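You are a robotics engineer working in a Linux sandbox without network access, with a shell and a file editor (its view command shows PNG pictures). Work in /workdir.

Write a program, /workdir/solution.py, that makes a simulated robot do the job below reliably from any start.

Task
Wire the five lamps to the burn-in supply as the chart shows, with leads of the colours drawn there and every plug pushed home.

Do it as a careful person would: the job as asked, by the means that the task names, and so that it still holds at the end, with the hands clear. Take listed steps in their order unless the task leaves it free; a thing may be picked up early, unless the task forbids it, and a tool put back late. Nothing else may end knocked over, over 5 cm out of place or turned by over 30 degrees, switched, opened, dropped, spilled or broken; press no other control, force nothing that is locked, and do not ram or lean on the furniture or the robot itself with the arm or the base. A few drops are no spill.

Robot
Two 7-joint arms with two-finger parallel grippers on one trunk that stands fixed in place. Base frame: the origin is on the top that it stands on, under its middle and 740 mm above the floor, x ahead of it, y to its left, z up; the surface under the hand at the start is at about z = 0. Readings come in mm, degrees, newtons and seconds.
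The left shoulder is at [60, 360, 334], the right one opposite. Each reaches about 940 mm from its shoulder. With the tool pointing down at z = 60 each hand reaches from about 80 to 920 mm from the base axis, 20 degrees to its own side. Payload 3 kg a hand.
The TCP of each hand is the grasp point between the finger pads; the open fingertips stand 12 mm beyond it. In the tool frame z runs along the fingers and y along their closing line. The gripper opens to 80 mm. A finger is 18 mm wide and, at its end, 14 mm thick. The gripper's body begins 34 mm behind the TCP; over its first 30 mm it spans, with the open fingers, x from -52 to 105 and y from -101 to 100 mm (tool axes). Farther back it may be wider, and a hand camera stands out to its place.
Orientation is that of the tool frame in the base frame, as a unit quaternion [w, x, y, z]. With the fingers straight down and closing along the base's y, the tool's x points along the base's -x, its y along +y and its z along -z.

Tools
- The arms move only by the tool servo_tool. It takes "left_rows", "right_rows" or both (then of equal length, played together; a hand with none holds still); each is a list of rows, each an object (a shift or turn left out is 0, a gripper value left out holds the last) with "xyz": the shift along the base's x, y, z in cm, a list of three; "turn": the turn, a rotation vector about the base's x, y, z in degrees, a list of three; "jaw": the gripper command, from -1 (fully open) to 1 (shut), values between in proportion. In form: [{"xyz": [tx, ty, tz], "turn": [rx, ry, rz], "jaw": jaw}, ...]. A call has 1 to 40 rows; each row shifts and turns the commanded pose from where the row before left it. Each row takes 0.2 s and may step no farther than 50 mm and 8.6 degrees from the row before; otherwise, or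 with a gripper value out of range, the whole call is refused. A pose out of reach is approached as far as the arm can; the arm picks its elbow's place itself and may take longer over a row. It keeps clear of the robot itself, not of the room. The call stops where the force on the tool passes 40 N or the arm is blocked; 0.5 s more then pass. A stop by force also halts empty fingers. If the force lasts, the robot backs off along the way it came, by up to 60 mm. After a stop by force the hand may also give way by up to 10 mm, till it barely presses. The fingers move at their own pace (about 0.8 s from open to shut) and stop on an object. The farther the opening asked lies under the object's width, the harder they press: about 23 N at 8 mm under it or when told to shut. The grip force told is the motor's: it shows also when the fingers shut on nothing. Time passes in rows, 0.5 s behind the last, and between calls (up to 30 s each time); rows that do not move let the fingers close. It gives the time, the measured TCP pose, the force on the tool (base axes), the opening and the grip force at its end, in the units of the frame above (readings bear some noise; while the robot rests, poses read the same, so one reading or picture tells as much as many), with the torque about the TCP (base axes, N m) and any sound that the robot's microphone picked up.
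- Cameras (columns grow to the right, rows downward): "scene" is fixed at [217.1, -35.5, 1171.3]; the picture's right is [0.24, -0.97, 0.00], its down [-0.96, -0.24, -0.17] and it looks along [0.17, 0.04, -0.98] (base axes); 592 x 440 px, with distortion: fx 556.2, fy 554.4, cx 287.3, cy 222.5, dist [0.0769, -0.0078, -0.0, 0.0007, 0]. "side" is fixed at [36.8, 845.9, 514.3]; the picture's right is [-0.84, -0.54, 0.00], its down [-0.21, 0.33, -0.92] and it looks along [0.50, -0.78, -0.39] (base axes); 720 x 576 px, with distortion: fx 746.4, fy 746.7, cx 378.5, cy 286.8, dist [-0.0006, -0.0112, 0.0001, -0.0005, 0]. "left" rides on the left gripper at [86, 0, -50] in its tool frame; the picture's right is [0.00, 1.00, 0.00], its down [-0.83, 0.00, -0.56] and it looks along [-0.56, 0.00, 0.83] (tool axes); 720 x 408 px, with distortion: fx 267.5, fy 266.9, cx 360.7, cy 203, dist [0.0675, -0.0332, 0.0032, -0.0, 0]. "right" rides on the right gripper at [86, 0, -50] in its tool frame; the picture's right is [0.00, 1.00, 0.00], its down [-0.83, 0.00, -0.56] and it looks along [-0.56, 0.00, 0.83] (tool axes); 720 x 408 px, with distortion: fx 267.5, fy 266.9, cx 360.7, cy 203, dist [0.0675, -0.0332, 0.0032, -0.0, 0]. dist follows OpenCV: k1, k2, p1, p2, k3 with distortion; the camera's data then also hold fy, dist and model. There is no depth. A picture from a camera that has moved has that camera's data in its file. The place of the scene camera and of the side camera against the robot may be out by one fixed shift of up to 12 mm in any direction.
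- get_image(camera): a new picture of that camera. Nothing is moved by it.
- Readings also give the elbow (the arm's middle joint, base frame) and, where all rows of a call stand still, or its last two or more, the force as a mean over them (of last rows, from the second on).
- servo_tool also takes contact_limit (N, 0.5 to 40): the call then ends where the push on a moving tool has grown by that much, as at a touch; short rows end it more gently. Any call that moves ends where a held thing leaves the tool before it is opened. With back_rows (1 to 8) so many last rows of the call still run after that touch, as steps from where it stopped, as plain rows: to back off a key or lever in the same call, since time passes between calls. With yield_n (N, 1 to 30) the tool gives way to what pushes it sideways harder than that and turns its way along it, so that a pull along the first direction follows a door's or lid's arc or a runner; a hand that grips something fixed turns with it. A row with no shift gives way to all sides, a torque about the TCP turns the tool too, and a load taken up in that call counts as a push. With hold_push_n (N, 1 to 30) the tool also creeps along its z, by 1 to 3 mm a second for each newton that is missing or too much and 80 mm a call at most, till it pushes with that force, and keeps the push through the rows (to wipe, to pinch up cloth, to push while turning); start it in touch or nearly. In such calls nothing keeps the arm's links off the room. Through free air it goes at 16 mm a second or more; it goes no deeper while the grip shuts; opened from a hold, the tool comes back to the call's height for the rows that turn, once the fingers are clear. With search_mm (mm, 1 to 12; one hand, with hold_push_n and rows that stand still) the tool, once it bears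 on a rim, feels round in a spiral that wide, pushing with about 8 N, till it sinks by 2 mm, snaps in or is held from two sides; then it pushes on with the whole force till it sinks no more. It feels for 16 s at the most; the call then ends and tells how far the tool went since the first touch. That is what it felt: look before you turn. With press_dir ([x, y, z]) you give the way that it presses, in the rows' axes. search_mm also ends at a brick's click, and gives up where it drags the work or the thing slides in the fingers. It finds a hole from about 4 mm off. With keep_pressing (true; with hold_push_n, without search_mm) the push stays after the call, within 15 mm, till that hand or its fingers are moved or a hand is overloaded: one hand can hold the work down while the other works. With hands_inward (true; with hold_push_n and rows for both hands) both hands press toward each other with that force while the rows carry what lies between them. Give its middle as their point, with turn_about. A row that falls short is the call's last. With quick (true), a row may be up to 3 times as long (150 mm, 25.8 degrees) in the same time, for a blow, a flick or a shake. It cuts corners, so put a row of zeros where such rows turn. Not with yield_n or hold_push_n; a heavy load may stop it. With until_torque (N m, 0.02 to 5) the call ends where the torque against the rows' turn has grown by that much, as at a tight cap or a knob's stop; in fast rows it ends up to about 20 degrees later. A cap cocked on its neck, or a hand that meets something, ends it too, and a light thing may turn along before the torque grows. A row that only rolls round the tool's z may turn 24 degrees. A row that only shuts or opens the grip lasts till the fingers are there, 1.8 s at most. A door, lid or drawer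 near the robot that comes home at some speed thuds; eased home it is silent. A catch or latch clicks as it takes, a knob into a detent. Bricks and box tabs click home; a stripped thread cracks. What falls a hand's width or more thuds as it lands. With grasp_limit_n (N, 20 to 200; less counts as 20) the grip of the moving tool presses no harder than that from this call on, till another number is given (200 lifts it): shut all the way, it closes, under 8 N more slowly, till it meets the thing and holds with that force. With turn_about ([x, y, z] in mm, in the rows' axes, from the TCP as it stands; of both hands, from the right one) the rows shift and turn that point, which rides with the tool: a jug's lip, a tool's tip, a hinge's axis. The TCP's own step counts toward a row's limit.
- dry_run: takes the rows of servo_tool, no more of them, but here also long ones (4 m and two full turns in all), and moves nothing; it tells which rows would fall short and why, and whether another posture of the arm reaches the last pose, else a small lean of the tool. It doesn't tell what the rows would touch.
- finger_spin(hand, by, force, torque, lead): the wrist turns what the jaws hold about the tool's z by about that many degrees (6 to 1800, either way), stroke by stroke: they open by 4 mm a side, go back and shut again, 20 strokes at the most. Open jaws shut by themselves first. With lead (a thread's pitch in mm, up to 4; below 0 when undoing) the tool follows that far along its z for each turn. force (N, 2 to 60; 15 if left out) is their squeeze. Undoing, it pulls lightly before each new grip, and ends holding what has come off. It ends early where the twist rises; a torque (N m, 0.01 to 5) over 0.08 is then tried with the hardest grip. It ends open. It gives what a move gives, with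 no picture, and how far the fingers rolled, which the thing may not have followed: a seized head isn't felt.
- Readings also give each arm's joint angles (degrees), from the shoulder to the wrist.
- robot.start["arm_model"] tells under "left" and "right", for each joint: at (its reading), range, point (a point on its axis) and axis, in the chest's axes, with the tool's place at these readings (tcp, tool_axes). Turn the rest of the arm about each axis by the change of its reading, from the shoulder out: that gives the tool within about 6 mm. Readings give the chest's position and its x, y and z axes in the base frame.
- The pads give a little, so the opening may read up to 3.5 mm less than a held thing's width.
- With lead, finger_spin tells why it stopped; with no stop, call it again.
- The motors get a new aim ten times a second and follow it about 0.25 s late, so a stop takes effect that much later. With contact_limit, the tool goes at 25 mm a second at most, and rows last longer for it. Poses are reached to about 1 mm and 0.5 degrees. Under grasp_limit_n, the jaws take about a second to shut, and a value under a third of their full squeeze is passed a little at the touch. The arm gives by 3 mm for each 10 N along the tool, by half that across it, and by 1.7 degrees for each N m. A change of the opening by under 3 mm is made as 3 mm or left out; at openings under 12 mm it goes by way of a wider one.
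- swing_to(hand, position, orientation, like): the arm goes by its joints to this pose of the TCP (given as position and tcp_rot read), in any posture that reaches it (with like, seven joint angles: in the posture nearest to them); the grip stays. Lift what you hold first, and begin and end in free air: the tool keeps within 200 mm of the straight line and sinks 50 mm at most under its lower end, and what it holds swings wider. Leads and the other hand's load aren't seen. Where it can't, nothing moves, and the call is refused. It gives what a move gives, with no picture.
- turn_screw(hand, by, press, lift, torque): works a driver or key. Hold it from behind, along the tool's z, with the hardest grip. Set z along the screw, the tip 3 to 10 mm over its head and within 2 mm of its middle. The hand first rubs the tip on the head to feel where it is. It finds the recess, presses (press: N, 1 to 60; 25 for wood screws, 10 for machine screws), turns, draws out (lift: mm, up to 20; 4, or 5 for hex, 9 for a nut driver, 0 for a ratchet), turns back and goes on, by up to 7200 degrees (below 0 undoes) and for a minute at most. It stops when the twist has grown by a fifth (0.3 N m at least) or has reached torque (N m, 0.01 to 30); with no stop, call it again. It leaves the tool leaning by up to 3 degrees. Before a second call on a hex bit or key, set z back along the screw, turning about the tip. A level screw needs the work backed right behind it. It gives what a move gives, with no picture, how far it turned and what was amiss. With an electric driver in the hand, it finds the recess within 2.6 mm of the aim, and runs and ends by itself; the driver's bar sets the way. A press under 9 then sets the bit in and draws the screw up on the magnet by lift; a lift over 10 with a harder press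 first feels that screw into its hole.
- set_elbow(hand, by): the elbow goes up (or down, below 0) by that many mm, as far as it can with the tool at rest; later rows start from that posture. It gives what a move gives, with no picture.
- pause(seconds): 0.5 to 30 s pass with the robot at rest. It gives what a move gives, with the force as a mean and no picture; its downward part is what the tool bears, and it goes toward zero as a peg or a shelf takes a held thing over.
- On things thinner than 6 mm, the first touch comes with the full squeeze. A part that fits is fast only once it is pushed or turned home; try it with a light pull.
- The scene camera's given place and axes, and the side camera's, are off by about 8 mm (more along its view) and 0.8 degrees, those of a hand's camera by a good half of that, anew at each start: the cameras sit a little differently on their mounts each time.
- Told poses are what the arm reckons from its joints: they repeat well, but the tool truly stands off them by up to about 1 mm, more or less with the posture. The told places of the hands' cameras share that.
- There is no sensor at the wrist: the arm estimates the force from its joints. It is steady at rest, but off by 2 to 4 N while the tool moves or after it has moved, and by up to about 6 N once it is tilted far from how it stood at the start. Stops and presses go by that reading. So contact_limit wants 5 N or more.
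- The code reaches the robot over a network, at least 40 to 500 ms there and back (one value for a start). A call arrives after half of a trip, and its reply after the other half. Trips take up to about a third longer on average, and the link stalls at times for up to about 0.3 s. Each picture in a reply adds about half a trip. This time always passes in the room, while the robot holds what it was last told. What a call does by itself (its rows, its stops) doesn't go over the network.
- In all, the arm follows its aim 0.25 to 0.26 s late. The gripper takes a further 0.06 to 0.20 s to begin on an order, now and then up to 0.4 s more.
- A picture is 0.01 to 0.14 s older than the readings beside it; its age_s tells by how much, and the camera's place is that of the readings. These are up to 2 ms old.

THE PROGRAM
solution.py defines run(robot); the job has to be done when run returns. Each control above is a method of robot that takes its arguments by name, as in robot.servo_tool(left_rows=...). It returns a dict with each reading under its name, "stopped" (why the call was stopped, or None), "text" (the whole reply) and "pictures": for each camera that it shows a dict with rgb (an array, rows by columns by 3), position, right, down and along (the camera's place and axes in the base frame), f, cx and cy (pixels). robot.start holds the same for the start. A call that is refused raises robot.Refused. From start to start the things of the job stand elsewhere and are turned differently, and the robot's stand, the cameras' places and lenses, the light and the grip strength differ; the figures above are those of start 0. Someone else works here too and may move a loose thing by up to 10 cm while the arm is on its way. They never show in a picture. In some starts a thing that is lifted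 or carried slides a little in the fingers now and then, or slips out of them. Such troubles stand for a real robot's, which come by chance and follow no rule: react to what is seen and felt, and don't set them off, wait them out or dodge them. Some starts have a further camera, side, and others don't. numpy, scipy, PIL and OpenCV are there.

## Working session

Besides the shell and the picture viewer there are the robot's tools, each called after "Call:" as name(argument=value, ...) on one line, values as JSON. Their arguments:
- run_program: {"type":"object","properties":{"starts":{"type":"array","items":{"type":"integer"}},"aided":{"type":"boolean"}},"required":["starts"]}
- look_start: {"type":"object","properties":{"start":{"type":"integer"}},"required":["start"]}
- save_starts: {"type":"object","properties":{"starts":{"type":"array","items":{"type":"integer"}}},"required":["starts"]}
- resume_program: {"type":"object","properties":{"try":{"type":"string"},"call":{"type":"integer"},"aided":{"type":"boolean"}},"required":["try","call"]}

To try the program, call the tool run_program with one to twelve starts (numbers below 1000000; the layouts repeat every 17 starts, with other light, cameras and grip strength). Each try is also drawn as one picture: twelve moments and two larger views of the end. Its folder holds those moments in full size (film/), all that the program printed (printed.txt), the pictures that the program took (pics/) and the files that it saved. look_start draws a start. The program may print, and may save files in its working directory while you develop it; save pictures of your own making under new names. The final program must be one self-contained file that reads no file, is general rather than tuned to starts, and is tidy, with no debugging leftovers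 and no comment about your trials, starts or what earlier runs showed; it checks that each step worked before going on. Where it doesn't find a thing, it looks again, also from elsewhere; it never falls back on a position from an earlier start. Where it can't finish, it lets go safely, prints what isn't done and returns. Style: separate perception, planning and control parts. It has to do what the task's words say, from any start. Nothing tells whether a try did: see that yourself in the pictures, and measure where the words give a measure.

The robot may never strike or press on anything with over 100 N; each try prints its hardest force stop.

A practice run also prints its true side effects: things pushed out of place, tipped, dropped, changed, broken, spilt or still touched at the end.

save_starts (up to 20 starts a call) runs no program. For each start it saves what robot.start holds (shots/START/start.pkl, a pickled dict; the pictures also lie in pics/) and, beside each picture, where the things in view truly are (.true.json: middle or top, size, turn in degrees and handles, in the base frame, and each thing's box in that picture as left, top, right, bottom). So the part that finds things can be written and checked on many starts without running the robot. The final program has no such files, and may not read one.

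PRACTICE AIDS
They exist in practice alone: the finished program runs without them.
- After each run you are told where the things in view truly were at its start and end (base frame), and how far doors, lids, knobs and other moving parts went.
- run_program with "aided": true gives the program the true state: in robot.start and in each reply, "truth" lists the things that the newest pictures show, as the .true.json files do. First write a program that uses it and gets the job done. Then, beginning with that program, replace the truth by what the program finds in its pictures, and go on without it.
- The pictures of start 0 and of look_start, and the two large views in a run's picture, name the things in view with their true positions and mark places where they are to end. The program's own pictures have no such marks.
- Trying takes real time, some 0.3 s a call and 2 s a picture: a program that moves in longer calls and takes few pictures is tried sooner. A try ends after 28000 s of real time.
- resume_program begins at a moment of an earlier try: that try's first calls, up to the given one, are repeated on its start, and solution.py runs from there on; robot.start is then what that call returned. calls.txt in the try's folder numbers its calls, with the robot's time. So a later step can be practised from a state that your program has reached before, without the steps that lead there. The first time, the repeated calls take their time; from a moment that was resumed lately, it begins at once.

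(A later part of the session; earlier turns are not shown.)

```bash
cd /workdir; cat src/40_job.py
```

```text
class GiveUp(Exception):
    """The job cannot go on."""


class Job:
    """Runs the work: look, take a plug, push it home, check, and so on till all ten are in."""

    def __init__(self, robot):
        self.arms = Arms(robot)
        self.plan = None
        self.last_hand = "left"

    def view_from(self, hand, pose):
        self.arms.travel(hand, pose, opening=80)
        return self.arms.look(hand)

    def study(self):
        """Find and read the chart, find the supply, and fit both cameras to it."""
        chart, wiring = self.study_chart()
        supply, supplies = self.find_supply(), {}
        for hand in HANDS:
            self.arms.mounts[hand], supplies[hand] = self.calibrate(hand, supply)
            self.last_hand = hand
        self.plan = Planner(supplies, chart, wiring)

    def study_chart(self):
        for pose in (pose_at(400, 340, 380, 0, -22), pose_at(330, 250, 400, 0, -15), pose_at(450, 450, 380, 0, -22),
                     pose_at(380, 0, 400, 0, -22), pose_at(330, -200, 400, -20, -22)):
            view = self.view_from("left", pose)
            chart = find_chart(view)
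            wiring = chart and read_chart(view, chart)
            if wiring:
                return chart, wiring
        raise GiveUp("the chart could not be read")

    def find_supply(self):
        for pose in (pose_at(430, 0, 380, 0, 15), pose_at(430, -150, 400, 0, 10), pose_at(520, 150, 420, 0, 10)):
            supply = find_supply(self.view_from("left", pose))
            if supply:
                return supply
        raise GiveUp("the supply was not found")

    def calibrate(self, hand, supply):
        pictures, side = [], SIDE[hand]
        self.arms.travel(hand, Pose(supply.world([-50, -40 * side, TRAVEL_HEIGHT]), supply.yaw), opening=80)
        for views in (((-50, 0, 175, 0, -15), (-40, 70, 150, -35, -10), (-55, 0, 90, 0, 0), (-50, -60, 150, 10, -10)),
                      ((-70, -30, 120, 0, -10), (-30, -90, 170, 20, -5), (-40, 20, 140, -20, 0))):
            for x, y, z, yaw, pitch in views:
                pose = Pose(supply.world([x, y * side, z]), supply.yaw + yaw * side, pitch)
                while reach_margin(hand, pose) < 15:
                    pose = pose.shifted(-10 * side * supply.axes[:, 1])
                self.arms.move(hand, pose)
                pictures.append(self.arms.look(hand).picture)
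            result = calibrate(pictures, supply)
            if result:
                return result
        raise GiveUp("the supply's sockets were not found")

    def survey(self, wide=False):
        """Map the table in front of the supply and on both sides of it."""
        maps = []
        for hand in (self.last_hand, other(self.last_hand)):
            maps += [TableMap(self.view_from(hand, pose), low, high, 1.5, self.plan.solids())
                     for pose, low, high in self.plan.lookouts(hand, not maps, wide)]
            self.arms.park(hand)
        return Scene(maps, self.plan.supply)

    def close_look(self, hand, height):
        place = self.arms.aim[hand].xyz
        table = TableMap(self.arms.look(hand), place - 120, place + 120, 0.8, self.plan.solids(), height)
        return Scene([table], self.plan.supply)

    def aim_at(self, hold, exact):
        """Hover over a hold and look at it again from close by. Gives the hold as it is seen now, or None."""
        arms, hand, colour = self.arms, hold.hand, hold.colour
        if not arms.travel(hand, hold.pose.at_height(LOOK_HEIGHT), opening=80):
            return None
        for _ in range(3):
            hover = arms.aim[hand]
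            if hold.plug:
                scene = self.close_look(hand, PLUG_RADIUS)
                plug = min(scene.plugs_of(colour), key=lambda plug: np.linalg.norm(plug.xyz - hold.place), default=None)
                seen = plug and self.plan.grasp(scene, plug, hand, exact)
            else:
                seen = self.plan.pinch(self.close_look(hand, 2.0), colour, hand, hold.place, hold.yaw, hold.pose.pitch)
            print("  close", seen)
            if not seen or seen.cost > WORST_GRASP or abs(seen.pose.yaw - hover.yaw) > 60:
                return None
            hold = seen._replace(ahead=hold.ahead)
            if np.linalg.norm((hold.pose.xyz - hover.xyz)[:2]) < 30 and abs(hold.pose.yaw - hover.yaw) < 15:
                return hold
            if not arms.move(hand, hold.pose.at_height(LOOK_HEIGHT)):
                return None
        return None

    def touch_down(self, hand, pose):
        self.arms.move(hand, pose.shifted(5 * UP), contact_limit=8)
        if not self.arms.move(hand, pose, contact_limit=6, stride=0.8):
            self.arms.move(hand, self.arms.aim[hand].shifted(1.2 * UP))

    def shut_on(self, hold):
        """Lower the fingers round a hold and shut them. Tells whether they hold what they should."""
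        arms, hand = self.arms, hold.hand
        if arms.move(hand, hold.pose.shifted(65 * UP), hold.pose.shifted(18 * UP), opening=hold.opening, stride=25):
            self.touch_down(hand, hold.pose if hold.plug else hold.pose.shifted(-3.5 * UP))
            arms.move(hand, opening=0, rest=4)
        return self.holds(hold)

    def holds(self, hold):
        low, high = PLUG_WIDTHS if hold.plug else CABLE_WIDTHS
        return low < self.arms.opening(hold.hand) < high

    def let_go(self, hand, back=0.0):
        self.arms.move(hand, opening=GRASP_OPENING, rest=3)
        clear = self.arms.aim[hand].shifted(-back * heading(self.arms.aim[hand].yaw))
        self.arms.move(hand, clear, clear.shifted(60 * UP), stride=20)

    def take(self, hold, exact):
        """Take a loose plug or a cable. Gives the hold as taken, or None."""
        self.last_hand = hold.hand
        seen = self.aim_at(hold, exact)
        if seen and self.shut_on(seen):
            return seen
        if seen:
            self.let_go(hold.hand)
        print("MISSED", hold.colour, bool(seen))
        self.plan.failures.append(hold)
        return None

    def take_seated(self, hold):
        """Take hold of a plug in its socket. Tells whether that worked."""
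        self.last_hand = hold.hand
        return self.arms.travel(hold.hand, hold.pose.shifted(65 * UP), opening=hold.opening) and self.shut_on(hold)

    def carry(self, hold, poses):
        """Carry a hold through the poses, gently in case the lead is caught. Tells whether it got there."""
        self.plan.on_top = hold.colour
        return self.holds(hold) and self.arms.move(hold.hand, *poses, contact_limit=SNAG_FORCE) and self.holds(hold)

    def lay(self, hold, way):
        """Carry a hold along a way that ends on the table, and leave it there. Tells whether it got there."""
        if not (way and self.carry(hold, [*way[:-1], way[-1].shifted(18 * UP)])):
            return False
        self.touch_down(hold.hand, way[-1])
        self.let_go(hold.hand)
        return True

    def release(self, hand):
        """Lower whatever a hand still holds till it rests on something, and let go."""
        if CABLE_WIDTHS[0] < self.arms.opening(hand) < GRASP_OPENING - 8:
            self.arms.move(hand, self.arms.aim[hand].at_height(GRASP_HEIGHT + 5), contact_limit=8)
        self.let_go(hand)

    def put_back(self, hold):
        """Bring a lead that is caught back to where it was taken."""
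        start = self.arms.aim[hold.hand]
        self.plan.failures.append(hold)
        if not self.lay(hold, [*arc(hold.hand, start, hold.pose.at_height(start.xyz[2])), hold.pose]):
            self.release(hold.hand)

    def set_aside(self, scene, hold):
        """Lay a held plug down where it can be taken afresh."""
        layings = self.plan.layings(hold, self.arms.aim[hold.hand], self.plan.landings(scene, hold.colour))
        if not self.lay(hold, next((way for _, _, way in islice(layings, 8) if self.arms.can(hold.hand, *way)), None)):
            self.release(hold.hand)

    def move_lead(self, hold, landing):
        """Lay a lead out afresh, so that a plug of it can be grasped."""
        print(" tow", hold, landing)
        taken = self.take(hold, exact=False)
        if taken and not self.lay(taken, self.plan.laying_way(taken, self.arms.aim[hold.hand], landing)):
            print("FAILED lay", hold.colour)
            self.put_back(taken)

    def rock(self, hand, seat, snaps):
        """Press a plug that jams in its socket's mouth, and tilt it up and down about that till it snaps in."""
        arms, axis = self.arms, heading(seat.yaw)
        mouth = seat.xyz + (PLUG_FRONT + GRASP_BEHIND) * axis - (GRASP_HEIGHT - PLUG_RADIUS) * UP
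        for pitch in (0, -7, -14, -21, 0, 7):
            if arms.heard["snap"] == snaps:
                start = arms.aim[hand]
                tilted = start._replace(pitch=pitch)
                arms.press(hand, axis, PUSH_FORCE, tilted._replace(xyz=mouth + tilted.axes @ start.axes.T @ (start.xyz - mouth)),
                           spin=1.5, rest=4)
                print("   pushed again", pitch)

    def regrip(self, hand, seat):
        """Let a plug that sticks halfway settle in its socket, take it farther back and press it."""
        axis = heading(seat.yaw)
        print("REGRIP")
        self.arms.move(hand, opening=GRASP_OPENING - 6, rest=2)
        self.arms.move(hand, seat.shifted(-7 * axis), stride=5)
        self.arms.move(hand, opening=0, rest=4)
        if self.arms.opening(hand) > PLUG_WIDTHS[0]:
            self.arms.press(hand, axis, PUSH_FORCE, rest=6)

    def push_home(self, hold):
        """Feel the held plug into its socket. Tells whether it snapped in."""
        arms, hand = self.arms, hold.hand
        seat = self.plan.seat(hand, hold.colour)
        axis, snaps = heading(seat.yaw), arms.heard["snap"]

        def short():
            return (seat.xyz - arms.position(hand)) @ axis

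        for up in (0, 5, -4):
            if not self.carry(hold, [seat.shifted(up * UP - STAND_OFF * axis)]):
                return False
            arms.look(hand)
            arms.move(hand, seat.shifted(up * UP - (PIN + 4) * axis), stride=2, contact_limit=6)
            arms.press(hand, axis, PUSH_FORCE - 2, rest=3, search_mm=5)
            if arms.state["stopped"] or short() < 7.5:
                self.rock(hand, seat, snaps)
            stuck = short() < 4
            if stuck and arms.heard["snap"] == snaps:
                self.regrip(hand, seat)
            print("   pushed", hold.colour, hand, np.round(Frame(*seat.xyz[:2], seat.yaw).local(arms.position(hand)) - seat.xyz[2] * UP, 1), arms.heard["snap"] - snaps)
            if arms.heard["snap"] > snaps:
                return True
            arms.move(hand, arms.aim[hand].shifted((short() - STAND_OFF) * axis), stride=10)
            if stuck:
                break
        return False

    def connect(self, scene, hold, spot):
        """Take a plug, bring it to its socket and push it home."""
        print(" connect", hold, self.plan.next_row(hold.colour), spot)
        end, taken = (hold.colour, self.plan.next_row(hold.colour)), self.take(hold, exact=True)
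        if not taken:
            return
        self.arms.look(hold.hand)
        if spot is not None:
            self.plan.used_spots.append((hold.colour, spot))
        if not self.carry(taken, self.plan.carry_way(taken, spot)):
            print("FAILED carry", *end)
            self.put_back(taken)
        elif self.push_home(taken):
            self.plan.plugged.append(end)
            self.let_go(hold.hand, back=15)
        else:
            print("FAILED push", *end)
            self.set_aside(scene, taken)

    def unplug(self, scene, colour):
        """Pull out a lead whose loose plug is out of reach, and lay it out afresh by its other one."""
        row = next(row for row in SOCKETS if (colour, row) in self.plan.plugged)
        print("UNPLUG", colour, row)
        hold, pops = self.plan.seated_hold(colour, row), self.arms.heard["pop"]
        if self.take_seated(hold):
            self.arms.move(hold.hand, self.plan.seat(hold.hand, colour, STAND_OFF + 4, row=row), stride=5)
            self.arms.heard["pop"] = pops
            self.plan.plugged.remove((colour, row))
            self.set_aside(scene, hold._replace(pose=hold.pose.at_height(GRASP_HEIGHT)))
        else:
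            self.leave_socket(hold, (colour, row))

    def leave_socket(self, hold, end):
        """Open the fingers at a socket; where they had shut on nothing, its plug is out. Tells whether it is."""
        empty = self.arms.opening(hold.hand) < PLUG_WIDTHS[0]
        if empty:
            self.plan.plugged.remove(end)
        self.let_go(hold.hand, back=15)
        return empty

    def reseat(self, end):
        """Feel whether a plug is still in its socket, and press it home. Tells whether it had come loose."""
        hold, snaps = self.plan.seated_hold(*end), self.arms.heard["snap"]
        print(" reseat", end)
        if self.take_seated(hold):
            self.arms.press(hold.hand, heading(hold.yaw), PUSH_FORCE, rest=6)
        return self.leave_socket(hold, end) or self.arms.heard["snap"] > snaps

    def inspect(self):
        """Look whether the plugs are still in, and feel for as many more loose ones as were heard to pop."""
        plan, hand = self.plan, self.last_hand
        pops = self.arms.heard.pop("pop", 0)
        view = self.view_from(hand, Pose(plan.supply.world([65, 0, 330]), plan.supply.yaw, 25))
        cover = {(colour, row): seat_cover(view, plan.supplies[hand], row, plan.wiring[colour][row], colour)
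                 for colour, row in plan.plugged}
        print("inspect", pops, [round(value, 2) for value in cover.values()])
        for end in sorted(cover, key=cover.get):
            if cover[end] < 0.1 and end[1] == "supply":
                plan.plugged.remove(end)
                pops -= 1
            elif cover[end] < 0.4 or pops > 0:
                pops -= self.reseat(end)

    def confirm(self):
        """Check all plugs, and press the lamps' ones once more: a tug on a cable can ease them out without a sound."""
        self.inspect()
        for colour in COLOURS:
            if not self.plan.undone():
                self.reseat((colour, "lamp"))
        return not (self.plan.undone() or self.arms.heard["pop"])

    def step(self):
        """Look at the table and do the most promising thing."""
        plan = self.plan
        for wide, worst in ((False, FAIR_GRASP), (True, WORST_GRASP)):
            scene = self.survey(wide)
            print(" scene", [(p.colour, *np.round(p.xyz[:2]).tolist(), round(p.yaw), round(p.score, 2), len(scene.cable_of(p))) for p in scene.plugs])
            for _, hold, way, spot, landing in islice(plan.tasks(scene, worst), 60):
                if self.arms.can(hold.hand, *self.arms.way_to(hold.hand, hold.pose), *way):
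                    return self.move_lead(hold, landing) if landing else self.connect(scene, hold, spot)
        stuck = [colour for colour in plan.wanted() if plan.anchor(colour) is not None]
        if not stuck:
            raise GiveUp("no way was found to take the remaining leads")
        return self.unplug(scene, stuck[0])

    def work(self):
        self.study()
        for steps in range(MOST_STEPS):
            if self.arms.heard["pop"]:
                self.inspect()
            elif self.plan.undone():
                self.step()
            elif self.confirm():
                print("done in", steps)
                return
        raise GiveUp("too many attempts failed")

    def withdraw(self):
        for hand in (self.last_hand, other(self.last_hand)):
            if self.arms.opening(hand) < GRASP_OPENING - 8:
                self.release(hand)
            self.arms.park(hand)


def run(robot):
    job = Job(robot)
    try:
        job.work()
    except (GiveUp, robot.Refused) as trouble:
        print(f"Not done: {trouble}. Leads not known to be wired:", *(job.plan.undone() if job.plan else COLOURS))
    job.withdraw()
```

```bash
cd /workdir; cat src/10_view.py src/11_supply.py src/12_chart.py src/13_leads.py src/14_scene.py; cat dev/debug.py dev/ed.py dev/build.sh dev/lg.sh dev/t13.py; ls; ls runs 2>/dev/null | tail
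```

```text
class View:
    """A picture with its camera."""

    def __init__(self, picture, mount=np.zeros(6)):
        self.picture = picture
        self.rgb = picture["rgb"]
        told = np.array([picture["right"], picture["down"], picture["along"]], float).T
        self.position = np.asarray(picture["position"], float) + told @ mount[:3]
        self.axes = told @ Rotation.from_rotvec(mount[3:], degrees=True).as_matrix()
        self.focal = np.array([picture["f"], picture.get("fy", picture["f"])], float)
        self.centre = np.array([picture["cx"], picture["cy"]], float)
        self.dist = np.asarray(picture.get("dist", np.zeros(5)), float)
        self.finger_row = self.project(picture["position"] + told @ FINGERTIP_FROM_CAMERA)[1] - 4

    def project(self, points):
        """Pixels of base-frame points; far outside the picture for points out of view."""
        seen = (np.asarray(points, float) - self.position) @ self.axes
        depth = np.maximum(seen[..., 2], 1e-3)
        x, y = seen[..., 0] / depth, seen[..., 1] / depth
        k1, k2, p1, p2, k3 = self.dist
        r2 = np.minimum(x * x + y * y, 3.0)
        gain = 1 + r2 * (k1 + r2 * (k2 + r2 * k3))
        bent = np.stack([x * gain + 2 * p1 * x * y + p2 * (r2 + 2 * x * x),
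                         y * gain + p1 * (r2 + 2 * y * y) + 2 * p2 * x * y], -1)
        bent = np.where((r2 < 3.0)[..., None], bent, 10.0)
        return bent * self.focal + self.centre

    def rays(self, pixels):
        matrix = np.array([[self.focal[0], 0, self.centre[0]], [0, self.focal[1], self.centre[1]], [0, 0, 1]])
        flat = cv2.undistortPointsIter(np.asarray(pixels, float).reshape(-1, 1, 2), matrix, self.dist,
                                       None, None, (3, 40, 1e-8)).reshape(-1, 2)
        rays = np.c_[flat, np.ones(len(flat))] @ self.axes.T
        return rays / np.linalg.norm(rays, axis=1, keepdims=True)

    def shows(self, points, border=3):
        pixels = self.project(points)
        size = np.array(self.rgb.shape[1::-1])
        return np.all((pixels > border) & (pixels < size - 1 - border), axis=-1)

    def sample(self, points, image=None):
        """Values of the picture, or of an image like it, at a 2-D array of points."""
        image = self.rgb.astype(np.float32) if image is None else image
        pixels = self.project(points).astype(np.float32)
        return cv2.remap(image, pixels[..., 0], pixels[..., 1], cv2.INTER_LINEAR)


def grid(origin, u_axis, v_axis, u_values, v_values):
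    """Points of a plane; rows run along u, columns along v."""
    return (np.asarray(origin, float) + np.asarray(u_values)[:, None, None] * u_axis
            + np.asarray(v_values)[None, :, None] * v_axis)


def ring_match(image, step, radius, band):
    """Correlation at each pixel with a disc's rim, bright inside."""
    half = int(np.ceil((radius + band) / step))
    r = np.hypot(*np.mgrid[-half:half + 1, -half:half + 1]) * step
    ring = (np.abs(r - radius) <= band).astype(np.float32)
    ring /= ring.sum()
    shape = np.clip((radius - r) / (0.5 * band) + 0.5, 0, 1)
    shape = (shape - (shape * ring).sum())
    kernel = (shape * ring / np.sqrt((shape ** 2 * ring).sum())).astype(np.float32)
    mean = cv2.filter2D(image, -1, ring)
    spread = np.sqrt(np.maximum(cv2.filter2D(image * image, -1, ring) - mean * mean, 0) + 9.0)
    return cv2.filter2D(image, -1, kernel) / spread


def find_row(view, height, pitch, matcher):
    """The frame of the best row of five marks at that height, and its score."""
    step = 2.0
    xs, ys = np.arange(200.0, 950.0, step), np.arange(-700.0, 700.0, step)
    match = matcher(view.sample(grid([0, 0, height], heading(0), heading(90), xs, ys)), step)
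    best = (None, 0.0)
    for yaw in np.arange(-45.0, 45.1, 1.0):
        moved = [cv2.warpAffine(match, np.array([[1, 0, -d[1]], [0, 1, -d[0]]]), match.shape[::-1])
                 for d in np.arange(-2, 3)[:, None] * pitch * heading(yaw + 90) / step]
        score = 0.7 * np.mean(moved, axis=0) + 0.3 * np.min(moved, axis=0)
        i, j = np.unravel_index(score.argmax(), score.shape)
        if score[i, j] > best[1]:
            best = (Frame(xs[i], ys[j], yaw), score[i, j])
    return best


def find_supply(view):
    """The supply's rough frame from its row of five lenses, or None."""
    def lenses(rgb, step):
        return ring_match(np.ascontiguousarray(rgb[..., 2]), step, LENS_RADIUS + 2, 9.0)

    row, score = find_row(view, LENS_Z, SOCKET_PITCH, lenses)
    return Frame(*row.world([-LENS_X, 0, 0])[:2], row.yaw) if score > 0.5 else None


def find_socket(view, supply, socket, reach):
    """Where on its face a socket shows, within reach of where it is expected; or None."""
    place = supply.world(socket)
    sight = place - view.position
    if not view.shows(place, 12) or sight @ supply.axes[:, 0] < 0.45 * np.linalg.norm(sight):
        return None
    step, rim = 0.33, 30
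    span = np.arange(-int(reach / step) - rim, int(reach / step) + rim + 1) * step
    points = grid(place, supply.axes[:, 1], UP, span, span)
    red = np.ascontiguousarray(view.sample(points)[..., 0])
    match = -ring_match(red, step, SOCKET_RADIUS, 2.4)[rim:-rim, rim:-rim]
    i, j = np.unravel_index(match.argmax(), match.shape)
    if match[i, j] < 0.85 or min(i, j) == 0 or max(i, j) == len(match) - 1:
        return None
    di, dj = ((a - c) / (2 * (a - 2 * b + c)) for a, b, c in (match[i - 1:i + 2, j], match[i, j - 1:j + 2]))
    return points[i + rim, j + rim] + step * (di * supply.axes[:, 1] + dj * UP)


def calibrate(pictures, supply):
    """Fit one hand camera's mount and the supply's frame to the sockets in its pictures."""
    sockets = np.vstack(list(SOCKETS.values()))
    guess = np.r_[np.zeros(6), supply.origin[:2], supply.yaw]
    for reach in (20.0, 6.0, 3.0):
        mount, supply = guess[:6], Frame(*guess[6:])
        sightings = []
        for picture in pictures:
            view = View(picture, mount)
            found = [(socket, find_socket(view, supply, socket, reach)) for socket in sockets]
            found = [(socket, view.project(place)) for socket, place in found if place is not None]
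            if len(found) >= 2:
                sightings.append((picture, *map(np.array, zip(*found))))
        if len(sightings) < 3:
            return None

        def misses(values):
            frame = Frame(*values[6:])
            errors = [(View(picture, values[:6]).project(frame.world(points)) - pixels).ravel()
                      for picture, points, pixels in sightings]
            return np.concatenate(errors + [values[:3] / 20, values[3:6] / 2])

        fit = least_squares(misses, guess, loss="soft_l1", f_scale=0.5)
        guess = fit.x
    errors = np.abs(fit.fun[:-6])
    if len(errors) < 30 or np.median(errors) > 0.8:
        return None
    return guess[:6], Frame(*guess[6:])


def amber(rgb):
    """How much like the chart's lamp tiles each colour is."""
    r, g, b = np.moveaxis(rgb, -1, 0)
    return np.clip(np.minimum(r - b, 2.5 * (g - b)) / (r + g + b + 30), 0.0, 0.4)


def find_chart(view):
    """The chart's frame, at the foot of its middle column, from its row of lamp tiles; or None."""
    def tiles(rgb, step):
        likeness = amber(rgb)
        return cv2.GaussianBlur(likeness, None, 12 / step) - cv2.GaussianBlur(likeness, None, 35 / step)

    middle = on_chart(0.0, CHART_TILES)
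    row, _ = find_row(view, middle[2], CHART_PITCH, tiles)
    if row is None:
        return None
    along, up = np.meshgrid(np.arange(-175.0, 176.0, 2.0), np.arange(-34.0, 35.0, 2.0))
    off_column = np.abs(along - CHART_PITCH * np.clip(np.round(along / CHART_PITCH), -2, 2))
    reach = np.maximum(off_column, np.abs(up))
    likeness = cv2.GaussianBlur(amber(view.rgb.astype(np.float32)), None, 1.5)
    points = on_chart(along, up + CHART_TILES)

    def misfit(values):
        seen = view.sample(Frame(*values).world(points), likeness)
        return seen[reach > 26].mean() - seen[(reach > 15) & (reach < 24)].mean()

    guess = np.r_[row.world(-middle)[:2], row.yaw]
    fit = minimize(misfit, guess, method="Nelder-Mead",
                   options={"initial_simplex": guess + np.vstack([np.zeros(3), np.diag([8, 8, 3])]), "xatol": 0.1})
    return Frame(*fit.x) if fit.fun < -0.1 else None


def nearest_hue(ratio):
    """The index in COLOURS of the hue of colours given as ratios to their background."""
    hue = np.degrees(np.arctan2(ratio[..., 2] - ratio[..., 1], ratio[..., 0] - ratio[..., 1]))
    return np.abs(wrap(hue[..., None] - HUES)).argmin(axis=-1)


def read_chart(view, chart):
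    """For each lead colour, the index of its socket in each row; None unless all ten ends read well."""
    wiring = {colour: {} for colour in COLOURS}
    for row, height in CHART_STUBS.items():
        for index in range(5):
            along, up = np.meshgrid(CHART_PITCH * (2 - index) + np.arange(-16.0, 17.0), height + np.arange(-6.0, 7.0))
            points = chart.world(on_chart(along, up))
            across = np.median(view.sample(points), axis=0)
            ratio = across / np.maximum(np.percentile(across, 75, axis=0), 1)
            ink = ratio[np.convolve(ratio.min(axis=1), np.ones(3), "valid").argmin() + 1]
            if not view.shows(points).all() or ink.min() > 0.6:
                return None
            grey = np.ptp(ink) < 0.18 * (1 - ink.min())
            wiring["black" if grey else COLOURS[nearest_hue(ink)]][row] = index
    return wiring if all(len(ends) == 2 for ends in wiring.values()) else None


Plug = namedtuple("Plug", "colour xyz yaw score")


def plug_template(sight):
    """Points round a plug, in the level plane of its axis, and weights: positive on its outline's inside."""
    along, across = np.meshgrid(np.arange(-35.5, 26.0), np.arange(-15.5, 16.0))
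    points = np.stack([along, across, 0 * along], -1).reshape(-1, 3)
    ray = points[:, None] + np.linspace(-7, 7, 15)[:, None] * sight / sight[2]
    x, r = ray[..., 0], np.hypot(ray[..., 1], ray[..., 2])
    body = np.maximum(r - PLUG_RADIUS, np.maximum(x - PLUG_FRONT, -PLUG_BACK - x))
    tail = np.maximum(r - np.interp(x, [-PLUG_END - 1, -PLUG_END, -PLUG_BACK], [2.0, 2.7, 4.2]), x)
    outside = np.minimum(body, tail).min(axis=1)
    weights = np.clip(-outside, -1, 1)[outside < 4]
    return points[outside < 4], weights / weights[weights > 0].sum()


class TableMap:
    """What one picture shows of the leads, as a top-down map with a layer for each colour."""

    def __init__(self, view, low, high, step, solids, height=PLUG_RADIUS):
        self.eye, self.low, self.step = view.position, np.asarray(low[:2], float), step
        self.points = grid([0, 0, height], heading(0), heading(90),
                           np.arange(low[0], high[0], step), np.arange(low[1], high[1], step))
        self.seen = view.shows(self.points) & (view.project(self.points)[..., 1] < view.finger_row)
        for solid in solids:
            self.seen[self.seen] = ~solid.hides(view.position, self.points[self.seen], 3.0)
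        rgb = view.sample(self.points)
        ratio = rgb / np.maximum(np.median(rgb[self.seen], axis=0), 1) if self.seen.any() else np.ones_like(rgb)
        ratio = cv2.GaussianBlur(ratio, None, 0.6)
        saturation = np.ptp(ratio, axis=-1) / (ratio.mean(axis=-1) + 0.1)
        hue = nearest_hue(ratio)
        self.layers = {colour: np.clip(1.2 * saturation / level - 0.7, 0, 1) * (hue == index) * self.seen
                       for index, (colour, level) in enumerate(zip(COLOURS, EDGE_SATURATIONS))}
        light = ratio.max(axis=-1)
        disc = cv2.getStructuringElement(cv2.MORPH_ELLIPSE, (2 * int(15 / step) + 1,) * 2)
        around = cv2.dilate(np.minimum(light, 1.1) * self.seen, disc)
        around = cv2.erode(np.where(self.seen, around, 9).astype(np.float32), disc)
        shade, plain = light / np.maximum(around, 0.15), np.clip(1 - 2 * sum(self.layers.values()), 0, 1) * self.seen
        self.layers["black"] = np.clip((0.72 - shade) / 0.32, 0, 1) * plain
        self.shadowless = {**self.layers, "black": np.clip((0.56 - shade) / 0.2, 0, 1) * plain}
        self.soft = {colour: cv2.GaussianBlur(layer, None, 1.5 / step) for colour, layer in self.layers.items()}
        self.thick = {colour: cv2.GaussianBlur(layer, None, 4.0 / step) for colour, layer in self.layers.items()}

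    def values(self, image, points):
        cells = (np.asarray(points)[..., :2] - self.low) / self.step
        return map_coordinates(image, np.moveaxis(cells, -1, 0), order=1)

    def marks(self, colour):
        """The places that show this colour."""
        return self.points[self.layers[colour] > (0.65 if colour == "black" else 0.3)]

    def plugs(self, colour):
        """The plugs of this colour."""
        thick, found = self.thick[colour].copy(), []
        for _ in range(6):
            if thick.max() < 0.6:
                break
            place = self.points[np.unravel_index(thick.argmax(), thick.shape)]
            plug = self.fit_plug(colour, place)
            thick[np.linalg.norm(self.points - place, axis=-1) < 12] = 0
            if plug.score > 0.66 and all(np.linalg.norm(plug.xyz - other.xyz) > 10 for other in found):
                found.append(plug)
                thick[np.linalg.norm(self.points - plug.xyz, axis=-1) < 22] = 0
        return found

    def fit_plug(self, colour, place):
        def misfit(values, template):
            return -self.values(self.shadowless[colour], Frame(*values).world(template[0])) @ template[1]

        starts = [np.r_[(place + shift * heading(yaw))[:2], yaw] for yaw in range(-180, 180, 15) for shift in (-7, 0, 7)]
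        best, fits = min(starts, key=lambda values: misfit(values, PLUG_FROM_ABOVE)), []
        for guess in (best, best + [0, 0, 180]):
            template = plug_template((place - self.eye) @ turn("z", guess[2]))
            simplex = guess + np.vstack([np.zeros(3), np.diag([3, 3, 6])])
            fits.append(minimize(misfit, guess, args=(template,), method="Nelder-Mead",
                                 options={"initial_simplex": simplex, "xatol": 0.1, "fatol": 1e-3}))
        fit = min(fits, key=lambda fit: fit.fun)
        return Plug(colour, np.r_[fit.x[:2], place[2]], wrap(fit.x[2]), -fit.fun)


PLUG_FROM_ABOVE = plug_template(UP)


def seat_cover(view, supply, row, index, colour):
    """How fully a socket's place is covered by a plug of this colour, seen from above."""
    socket = SOCKETS[row][index]
    middle = supply.world([-40, 0, 0])
    table = TableMap(view, middle - [160, 220, 0], middle + [160, 220, 0], 1.0, [], socket[2])
    body = supply.world(grid(socket, -heading(0), heading(90), np.arange(6.0, 25.0), np.arange(-4.0, 5.0)))
    return float(table.values(table.layers[colour], body).mean())


class Scene:
    """The loose plugs and the cables that some maps show together."""

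    def __init__(self, maps, supply):
        self.maps, self.plugs = maps, []
        for plug in sorted((plug for table in maps for colour in COLOURS for plug in table.plugs(colour)),
                           key=lambda plug: -plug.score):
            if all(other.colour != plug.colour or np.linalg.norm(other.xyz - plug.xyz) > 12 for other in self.plugs):
                self.plugs.append(plug)
        self.marks = {colour: thinned(np.vstack([table.marks(colour) for table in maps])) for colour in COLOURS}
        coloured = cKDTree(np.vstack([self.marks[colour] for colour in COLOURS[:-1]]))
        x, y, _ = supply.local(self.marks["black"]).T
        power_cord = (x > 165) & (y > -450) & (y < 150)
        self.marks["black"] = self.marks["black"][~power_cord & (coloured.query(self.marks["black"])[0] > SHADOW_WIDTH)]

    def plugs_of(self, colour):
        return [plug for plug in self.plugs if plug.colour == colour][:2]

    def others(self, colour):
        """The marks of all leads but this one."""
        return np.vstack([self.marks[other] for other in COLOURS if other != colour])

    def seen(self, points):
        return np.max([table.values(table.seen.astype(np.float32), points) for table in self.maps], axis=0) > 0.5

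    def strength(self, colour, points):
        return np.max([table.values(table.soft[colour], points) for table in self.maps], axis=0)

    def trace(self, colour, start, yaw):
        """Points along a cable, TRACE_STEP apart, followed straight on through crossings."""
        bends, ahead = np.arange(-36.0, 37.0, 4.0), np.arange(2.0, 25.0, 2.0)
        weights = np.exp(-ahead / 12) / np.exp(-ahead / 12).sum()
        path = [np.asarray(start, float)]
        while len(path) < CABLE_LENGTH / TRACE_STEP:
            ways = np.array([heading(yaw + bend) for bend in bends])
            support = self.strength(colour, path[-1] + ways[:, None] * ahead[:, None]) @ weights
            best = (support * (1 - (bends / 70) ** 2)).argmax()
            if support[best] < 0.1:
                break
            yaw += bends[best]
            path.append(path[-1] + TRACE_STEP * ways[best])

    def cable_of(self, plug):
        return self.trace(plug.colour, plug.xyz - PLUG_END * heading(plug.yaw), plug.yaw + 180)

    def piece(self, colour, near):
        """The middle and bearing of the cable where it passes a place, and how unlike a line it is there; or None."""
        marks = self.marks[colour]
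        gaps = np.linalg.norm((marks - near)[:, :2], axis=1)
        if not len(marks) or gaps.min() > 25:
            return None
        piece = marks[np.linalg.norm(marks - marks[gaps.argmin()], axis=1) < 12]
        if len(piece) < 8:
            return None
        spread, axes = np.linalg.eigh(np.cov(piece[:, :2].T))
        return piece.mean(axis=0), bearing(axes[:, 1]), spread[0] / spread[1]

    def length_to_plug(self, colour, start, yaw):
        """How far it is along a cable to the middle of a plug; infinite where none shows."""
        path = self.trace(colour, start, yaw)
        thick = np.max([table.values(table.thick[colour], path) for table in self.maps], axis=0) > 0.74
        return thick.argmax() * TRACE_STEP + PLUG_RADIUS if thick.any() else np.inf


def thinned(points, cell=2.0):
    return points[np.unique(np.round(points[:, :2] / cell), axis=0, return_index=True)[1]]


def line(start, end, pitch=12.0):
    return np.linspace(start, end, int(np.linalg.norm(end - start) / pitch) + 2)



# ---------------- development hooks ----------------
import pickle as _pickle, time as _time, traceback as _tb
_LOG = []
import builtins as _b
_F = []
def print(*a, **k):
    if not _F: _F.append(open('log.txt', 'w'))
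    _b.print(*a, file=_F[0], flush=True)
    if a and not str(a[0]).startswith(' '): _b.print(*a)
class _Spy:
    def __init__(s, robot):
        s._r = robot; s.start = robot.start; s.Refused = robot.Refused; s.n = 0; s.last = robot.start
    def __getattr__(s, name):
        f = getattr(s._r, name)
        def call(**kw):
            s.n += 1
            try:
                r = f(**kw)
            except s.Refused as e:
                print(f'  #{s.n} {name} REFUSED {e}'); raise
            if name == 'get_image':
                cam = kw['camera']; p = dict(r['pictures'][cam])
                p['png'] = cv2.imencode('.png', p.pop('rgb'))[1]
                _LOG.append(dict(n=s.n, cam=cam, pic=p, truth=r.get('truth'), state={k: v for k, v in s.last.items() if k.startswith(('left', 'right'))}, tag=_TAG[0], by='/'.join(f.name for f in _tb.extract_stack()[-5:-2])))
                print(f'  #{s.n} image {cam} shot{len(_LOG)-1}')
            elif name == 'dry_run':
                print(f'  #{s.n} dry', r['text'][:170].replace('\n', ' | '))
            else:
                s.last = r
                h = kw.get('hand') or ('left' if 'left_rows' in kw else 'right')
                ex = [l for l in r['text'].split('\n') if not l.startswith(('left_', 'right_', 'chest', 'clock', 'truth', 'left joints', 'right joints'))]
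                print(f"  #{s.n} {name[:5]} {h[0]} t={r['clock']:.0f} p={r[h+'_position']} F={r[h+'_contact_force']} w={r[h+'_gripper_width']} j={[round(j) for j in r[h+'_joint angles']]}", *ex)
            return r
        return call
_TAG = [""]
np.set_printoptions(precision=1, suppress=True, legacy="1.25")
_run = run
def run(robot):
    t = _time.time()
    try:
        _run(_Spy(robot))
    finally:
        _pickle.dump(_LOG, open('shots.pkl', 'wb'))
        print('real time', round(_time.time() - t), 'cpu', round(_time.process_time()))

def sub(f,a,b,n=1):
    f='/workdir/src/'+f; s=open(f).read(); assert s.count(a)>=1,(f,a); open(f,'w').write(s.replace(a,b) if n==0 else s.replace(a,b,n))
def cut(f,a,b,new):
    f='/workdir/src/'+f; s=open(f).read(); i=s.index(a); j=s.index(b,i) if b else len(s); open(f,'w').write(s[:i]+new+s[j:])
#!/bin/bash
# build.sh [extra files...]
cd /workdir; cat src/*.py "$@" > solution.py; python3 -c "import ast;ast.parse(open('/workdir/solution.py').read())"; cat src/*.py > dev/lib.py
#!/bin/bash
# compact log: lg.sh run
grep -E -v '^  #|^ scene' /workdir/runs/$1/log.txt > /dev/null
grep -E '^ (connect|tow)|^  close|pushed|^[A-Za-z]|stopped|out of reach|heard|REFUSED|swing|fall short' /workdir/runs/$1/log.txt | grep -v 'it sank and bears again' | grep -v ' swing ' | sed -E 's/stops so far: [0-9]+, the hardest at [0-9]+ N//; s/, pitch=0.0//g; s/, opening=28.0//; s/, ahead=0.0//' | sed -E 's/Hold\(colour=//; s/pose=Pose\(xyz=array//; s/Pose\(xyz=array//; s/, place=array\([^)]*\)//; s/, plug=Plug\([^)]*\)[^)]*\)//; s/, plug=None//; s/([0-9]\.[0-9])[0-9]+/\1/g; s/hand=//; s/ +/ /g; s/F=\[[^]]*\] //' | cut -c1-${2:-210}
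from replay import *; import time,sys
for run in sys.argv[1:]:
    run,_,ks=run.partition(':'); plan,m,L,scene,n=replay(run)
    for k in map(int,(ks or '0').split(',')):
        sc=scene(k); t=time.time(); print(run,k,{c:plan.delay(sc,c) for c in plan.wanted()}); seen=set()
        for t_ in islice(plan.tasks(sc,4),200):
            if t_.hold.colour in seen: continue
            seen.add(t_.hold.colour); print('  ',round(t_.cost,1),fmt(t_.hold),'skew',round(wrap(t_.hold.pose.yaw-t_.hold.yaw)),'->',t_.spot if t_.landing is None else ('MOVE',t_.landing.xyz,round(t_.landing.yaw)))
        print('  ',round(time.time()-t,1))
dev
pics
runs
shots
solution.py
src
start0
v
015_start19
015_start23
015_start24
015_start28
015_start29
015_start30
015_start31
015_start33
016_start29
017_start29
```

```bash
cd /workdir; cat dev/replay.py dev/maps.py dev/t22.py; dev/lg.sh 015_start23 | grep -v "^ close '" | head -80
```

```text
from lib import *; from shots import *; import re
np.set_printoptions(precision=1, suppress=True, legacy="1.25")
def replay(run):
    """-> plan, mounts, L, scenes: list of (shots, plugged)"""
    L=load(run); log=open(f'/workdir/runs/{run}/log.txt').read().split('\n')
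    v=View([s for s in L if 'study_chart' in s['by']][-1]['pic']); chart=find_chart(v); wiring=read_chart(v,chart)
    sup=find_supply(View([s for s in L if 'find_supply' in s['by']][-1]['pic'])); mounts={};sups={}
    for h in HANDS: mounts[h],sups[h]=calibrate([s['pic'] for s in L if 'calibrate' in s['by'] and s['cam']==h],sup)
    plan=Planner(sups,chart,wiring); sv=[];cur=[];pl=[]
    for l in log:
        m=re.search(r'shot(\d+)',l)
        if m and 'survey' in L[int(m[1])]['by']: cur.append(L[int(m[1])])
        if l.startswith(' scene'): sv.append((cur,list(pl))); cur=[]
        if l.startswith('   pushed ') and l.endswith(('snap',' 1')):
            c=l.split()[1]; pl.append((c,'lamp' if (c,'supply') in pl else 'supply'))
    def scene(k):
        shots,plan.plugged=sv[k][0],list(sv[k][1]); maps=[]
        for s in shots:
            h=s['cam']; p=np.array(s['state'][h+'_position'])
            _,lo,hi=min(plan.lookouts(h,True,True),key=lambda t:np.linalg.norm(t[0].xyz-p))
            maps.append(TableMap(View(s['pic'],mounts[h]),lo,hi,1.5,plan.solids()))
        return Scene(maps,plan.supply)
    return plan,mounts,L,scene,len(sv)
def fmt(h): return f"{h.colour} {h.hand} {h.pose.xyz} yaw {h.pose.yaw:.0f} p {h.pose.pitch} op {h.opening} cost {h.cost:.1f} ahead {h.ahead:.0f}"
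# maps.py run [first last cols scale]: top-down photo mosaics of the surveys of a run
from lib import *; from shots import *; import sys,re
run=sys.argv[1]; L=load(run); log=open(f'/workdir/runs/{run}/log.txt').read().split('\n')
sv=[];cur=[];notes=[]
for l in log:
    m=re.search(r'shot(\d+)',l)
    if m and 'survey' in L[int(m[1])]['by']: cur.append(L[int(m[1])])
    if l.startswith(' scene'): sv.append([cur,[]]); cur=[]
    if sv and l.startswith((' connect',' tow')): sv[-1][1].append(l)
a,b=(int(sys.argv[2]),int(sys.argv[3])) if len(sys.argv)>3 else (0,99)
cols=int(sys.argv[4]) if len(sys.argv)>4 else 3; st=float(sys.argv[5]) if len(sys.argv)>5 else 2.0
xs=np.arange(640,50,-st); ys=np.arange(600,-640,-st); G=grid([0,0,5],heading(0),heading(90),xs,ys); ims=[]
px=lambda p:(int((600-p[1])/st),int((640-p[0])/st))
for k,(shots,notes) in list(enumerate(sv))[a:b]:
    im=np.zeros(G.shape,np.float32); best=np.full(G.shape[:2],1e9)
    for s in shots:
        v=View(s['pic']); d=np.linalg.norm((G-v.position)[...,:2]*[.5,1],axis=-1); d[~(v.shows(G)&(v.project(G)[...,1]<v.finger_row))]=1e9
        c=v.sample(G); c*=np.array([170,160,135])/np.median(c[d<1e8],axis=0)
        im[d<best]=c[d<best]; best=np.minimum(best,d)
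    im=np.clip(im,0,255).astype(np.uint8); t=str(k)
    for n in notes:
        A=[np.array(x.replace(',',' ').split(),float) for x in re.findall(r'\[([-0-9., ]+)\]',n)]
        t+=' '+n.split()[0]+' '+' '.join(re.findall(r"'(\w+)'",n)[:2]); cv2.circle(im,px(A[0]),9,(255,255,0),1)
        if 'None' not in n[-6:]: cv2.drawMarker(im,px(A[-1]),(255,0,255),0,12,1)
    cv2.putText(im,t,(4,14),0,.5,(0,255,255),1); ims.append(im)
save('a.png',tile(ims,cols))
# where the free plug lands against its spot
from replay import *; import sys,re
for run in sys.argv[1:]:
    plan,mounts,L,scene,n=replay(run); log=open(f'/workdir/runs/{run}/log.txt').read().split('\n'); k=-1; cur=None
    for l in log:
        if l.startswith(' scene'): k+=1
        m=re.search(r"^ connect Hold\(colour='(\w+)', hand='(\w+)'.*place=array\(\[([^]]*)\]\).* supply \[(.*)\]",l)
        if m: cur=[k,m[1],m[2],np.array(eval('['+m[3]+']')),np.array(m[4].split(),float),False]
        if cur and l.startswith('   pushed ') and l.endswith(' 1'): cur[5]=True
        m=re.search(r'shot(\d+)',l)
        if m and cur and cur[5] and 'survey' in L[int(m[1])]['by']:
            kk,c,h,place,spot,_=cur; T=[t for t in L[int(m[1])]['truth'] if t['name']==c+' plug' and not abs(t['centre'][2]-40)<2]
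            if not T: continue
            cur=None; sc=scene(kk); plug=min(sc.plugs_of(c),key=lambda p:np.linalg.norm(p.xyz-place)); side=bend_side(sc,plug)
            tail=plan.supply.world(plan.socket(c,'supply')*[0,1,0]+[-38,0,7]); ang=bearing(spot-tail)%360; e=np.array(T[0]['centre'])-spot
            print(run[-7:],c[:3],h[0],'bend',int(side),'ang',round(ang),'len',round(np.linalg.norm(spot-tail)),'nat' if side*np.sin(np.radians(ang))>0 else '---','spot',spot[:2].round(),'err',e.round(),'tilt',T[0]['tilt'])
        elif l.startswith(('FAILED','MISSED')): cur=None
 connect 'black', 'left', ([402.1, 439. , 14.5]), yaw=13.0), cost=0.4, yaw=13.0) supply [199.3 193.1 7. ]
 pushed black left [ 0. -0.1 0. ] 1
 connect 'green', 'right', ([ 422.8, -332.6, 14.5]), yaw=0.4), opening=48.0, cost=1.7, yaw=12.4) supply [241.5 167.4 7. ]
 pushed green right [-0.6 0.1 2. ] 1
 connect 'black', 'right', ([195.5, 168.2, 14.5]), yaw=95.4), cost=0.7, yaw=95.4) lamp None
 pushed black right [ 1.3 0.5 -1. ] 1
 connect 'orange', 'right', ([ 450.6, -385. , 14.5]), yaw=20.3), cost=0.5, yaw=20.3) supply [ 429.9 -508.8 7. ]
 pushed orange right [2.9 0. 1.1] 1
 connect 'orange', 'right', ([ 398.8, -485.2, 14.5]), yaw=-63.2), cost=0.6, yaw=-63.2) lamp None
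 pushed orange right [ 1.4 0.6 -0.6] 1
 connect 'green', 'right', ([256.4, 128.7, 14.5]), yaw=110.7), cost=0.3, yaw=110.7) lamp None
 pushed green right [3.1 0.3 2.5] 1
 connect 'red', 'left', ([466.8, 232.9, 14.5]), yaw=-17.5), opening=60.0, cost=2.2, yaw=-17.5) supply [ 172.3 -214.4 7. ]
 pushed red left [3.2 0.3 1.2] 1
 connect 'blue', 'right', ([370.3, 257.3, 14.5]), yaw=-3.8), cost=0.8, yaw=-3.8) supply [ 155.9 -207.1 7. ]
 pushed blue right [-0.3 0.3 1.2] 1
 connect 'blue', 'left', ([ 175.2, -182.1, 14.5]), yaw=-109.0), opening=78.0, cost=2.7, yaw=-109.0) lamp None
 pushed again 0
 pushed again -7
 pushed again -14
 pushed again -21
 #243 servo l t=951 p=[451.2, 80.1, 104.6] w=13.3 j=[-72, -37, 113, 138, 56, 40, -2] heard: snap
 pushed again 0
 pushed blue left [ 6.4 0.5 -0.9] 1
 tow 'red', 'left', ([234.2, -55.5, 13. ]), yaw=-37.1), cost=2.1, yaw=322.8, ahead=115.0) ([ 202.4, -162.5, 7. ]), yaw=-103.5)
 #259 servo l t=994 p=[235.4, -56.2, 12.4] w=28.1 j=[-54, -43, 131, 137, 71, 33, -18] stopped in row 5 (left hand): the force on the tool changed by as much as was asked; the commanded pose now lies on the row'
 tow 'red', 'left', ([254.1, -70.7, 13. ]), yaw=-37.2), cost=1.6, yaw=322.7, ahead=61.0) ([ 202.4, -162.5, 7. ]), yaw=-103.5)
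 #280 servo l t=1062 p=[253.3, -70.1, 12.7] w=28.1 j=[-56, -45, 131, 133, 70, 35, -23] stopped in row 6 (left hand): the force on the tool changed by as much as was asked; the commanded pose now lies on the row
 connect 'red', 'left', ([ 267.1, -160.1, 14.5]), yaw=-10.3), cost=3.6, yaw=-10.3) lamp None
 #302 servo l t=1129 p=[273.3, -161.0, 15.9] w=27.8 j=[-67, -48, 137, 118, 56, 38, 25] stopped in row 8 (left hand): the force on the tool changed by as much as was asked; the commanded pose now lies on the row
 pushed again 0
 pushed again -7
 pushed again -14
 pushed again -21
 pushed again 0
 pushed again 7
REGRIP
 pushed red left [1. 0.3 1. ] 0
FAILED push red lamp
 #325 servo l t=1213 p=[201.9, -161.9, 18.5] w=12.9 j=[-67, -40, 146, 124, 47, 30, -61] stopped in row 5 (left hand): the force on the tool changed by as much as was asked; the commanded pose now lies on the ro
 connect 'red', 'left', ([ 215.7, -168. , 14.5]), yaw=-144.8), cost=0.7, yaw=-144.8) lamp None
 #351 servo l t=1302 p=[447.4, 14.9, 103.6] w=14.1 j=[17, 20, 23, 133, -15, 30, 52] heard: snap
 pushed again 0
 pushed red left [ 2.7 0.3 -1.9] 1
inspect 0 [1.0, 1.0, 0.7, 1.0, 1.0, 1.0, 1.0, 1.0, 1.0, 1.0]
done in 13
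 #403 swing_to REFUSED it found no way there; nothing moved
real time 998 cpu 26
```

```bash
cd /workdir/dev; python3 maps.py 015_start28 0 12 4 1; grep -n "^ scene" ../runs/015_start28/log.txt | wc -l; ls ../runs/015_start28
```

```text
17
calls.txt
film
film.png
log.txt
pics
printed.txt
shots.pkl
solution.py
```

View /workdir/v/a.png

```text
read_image /workdir/v/a.png failed: ret.returncode=1, ret.stderr=b'convert: the picture is 4960x1770 pixels; each side may be at most 4096\n'
```

```bash
cd /workdir/dev; python3 maps.py 015_start28 0 12 3 2.4
```

```text
(no output)
```

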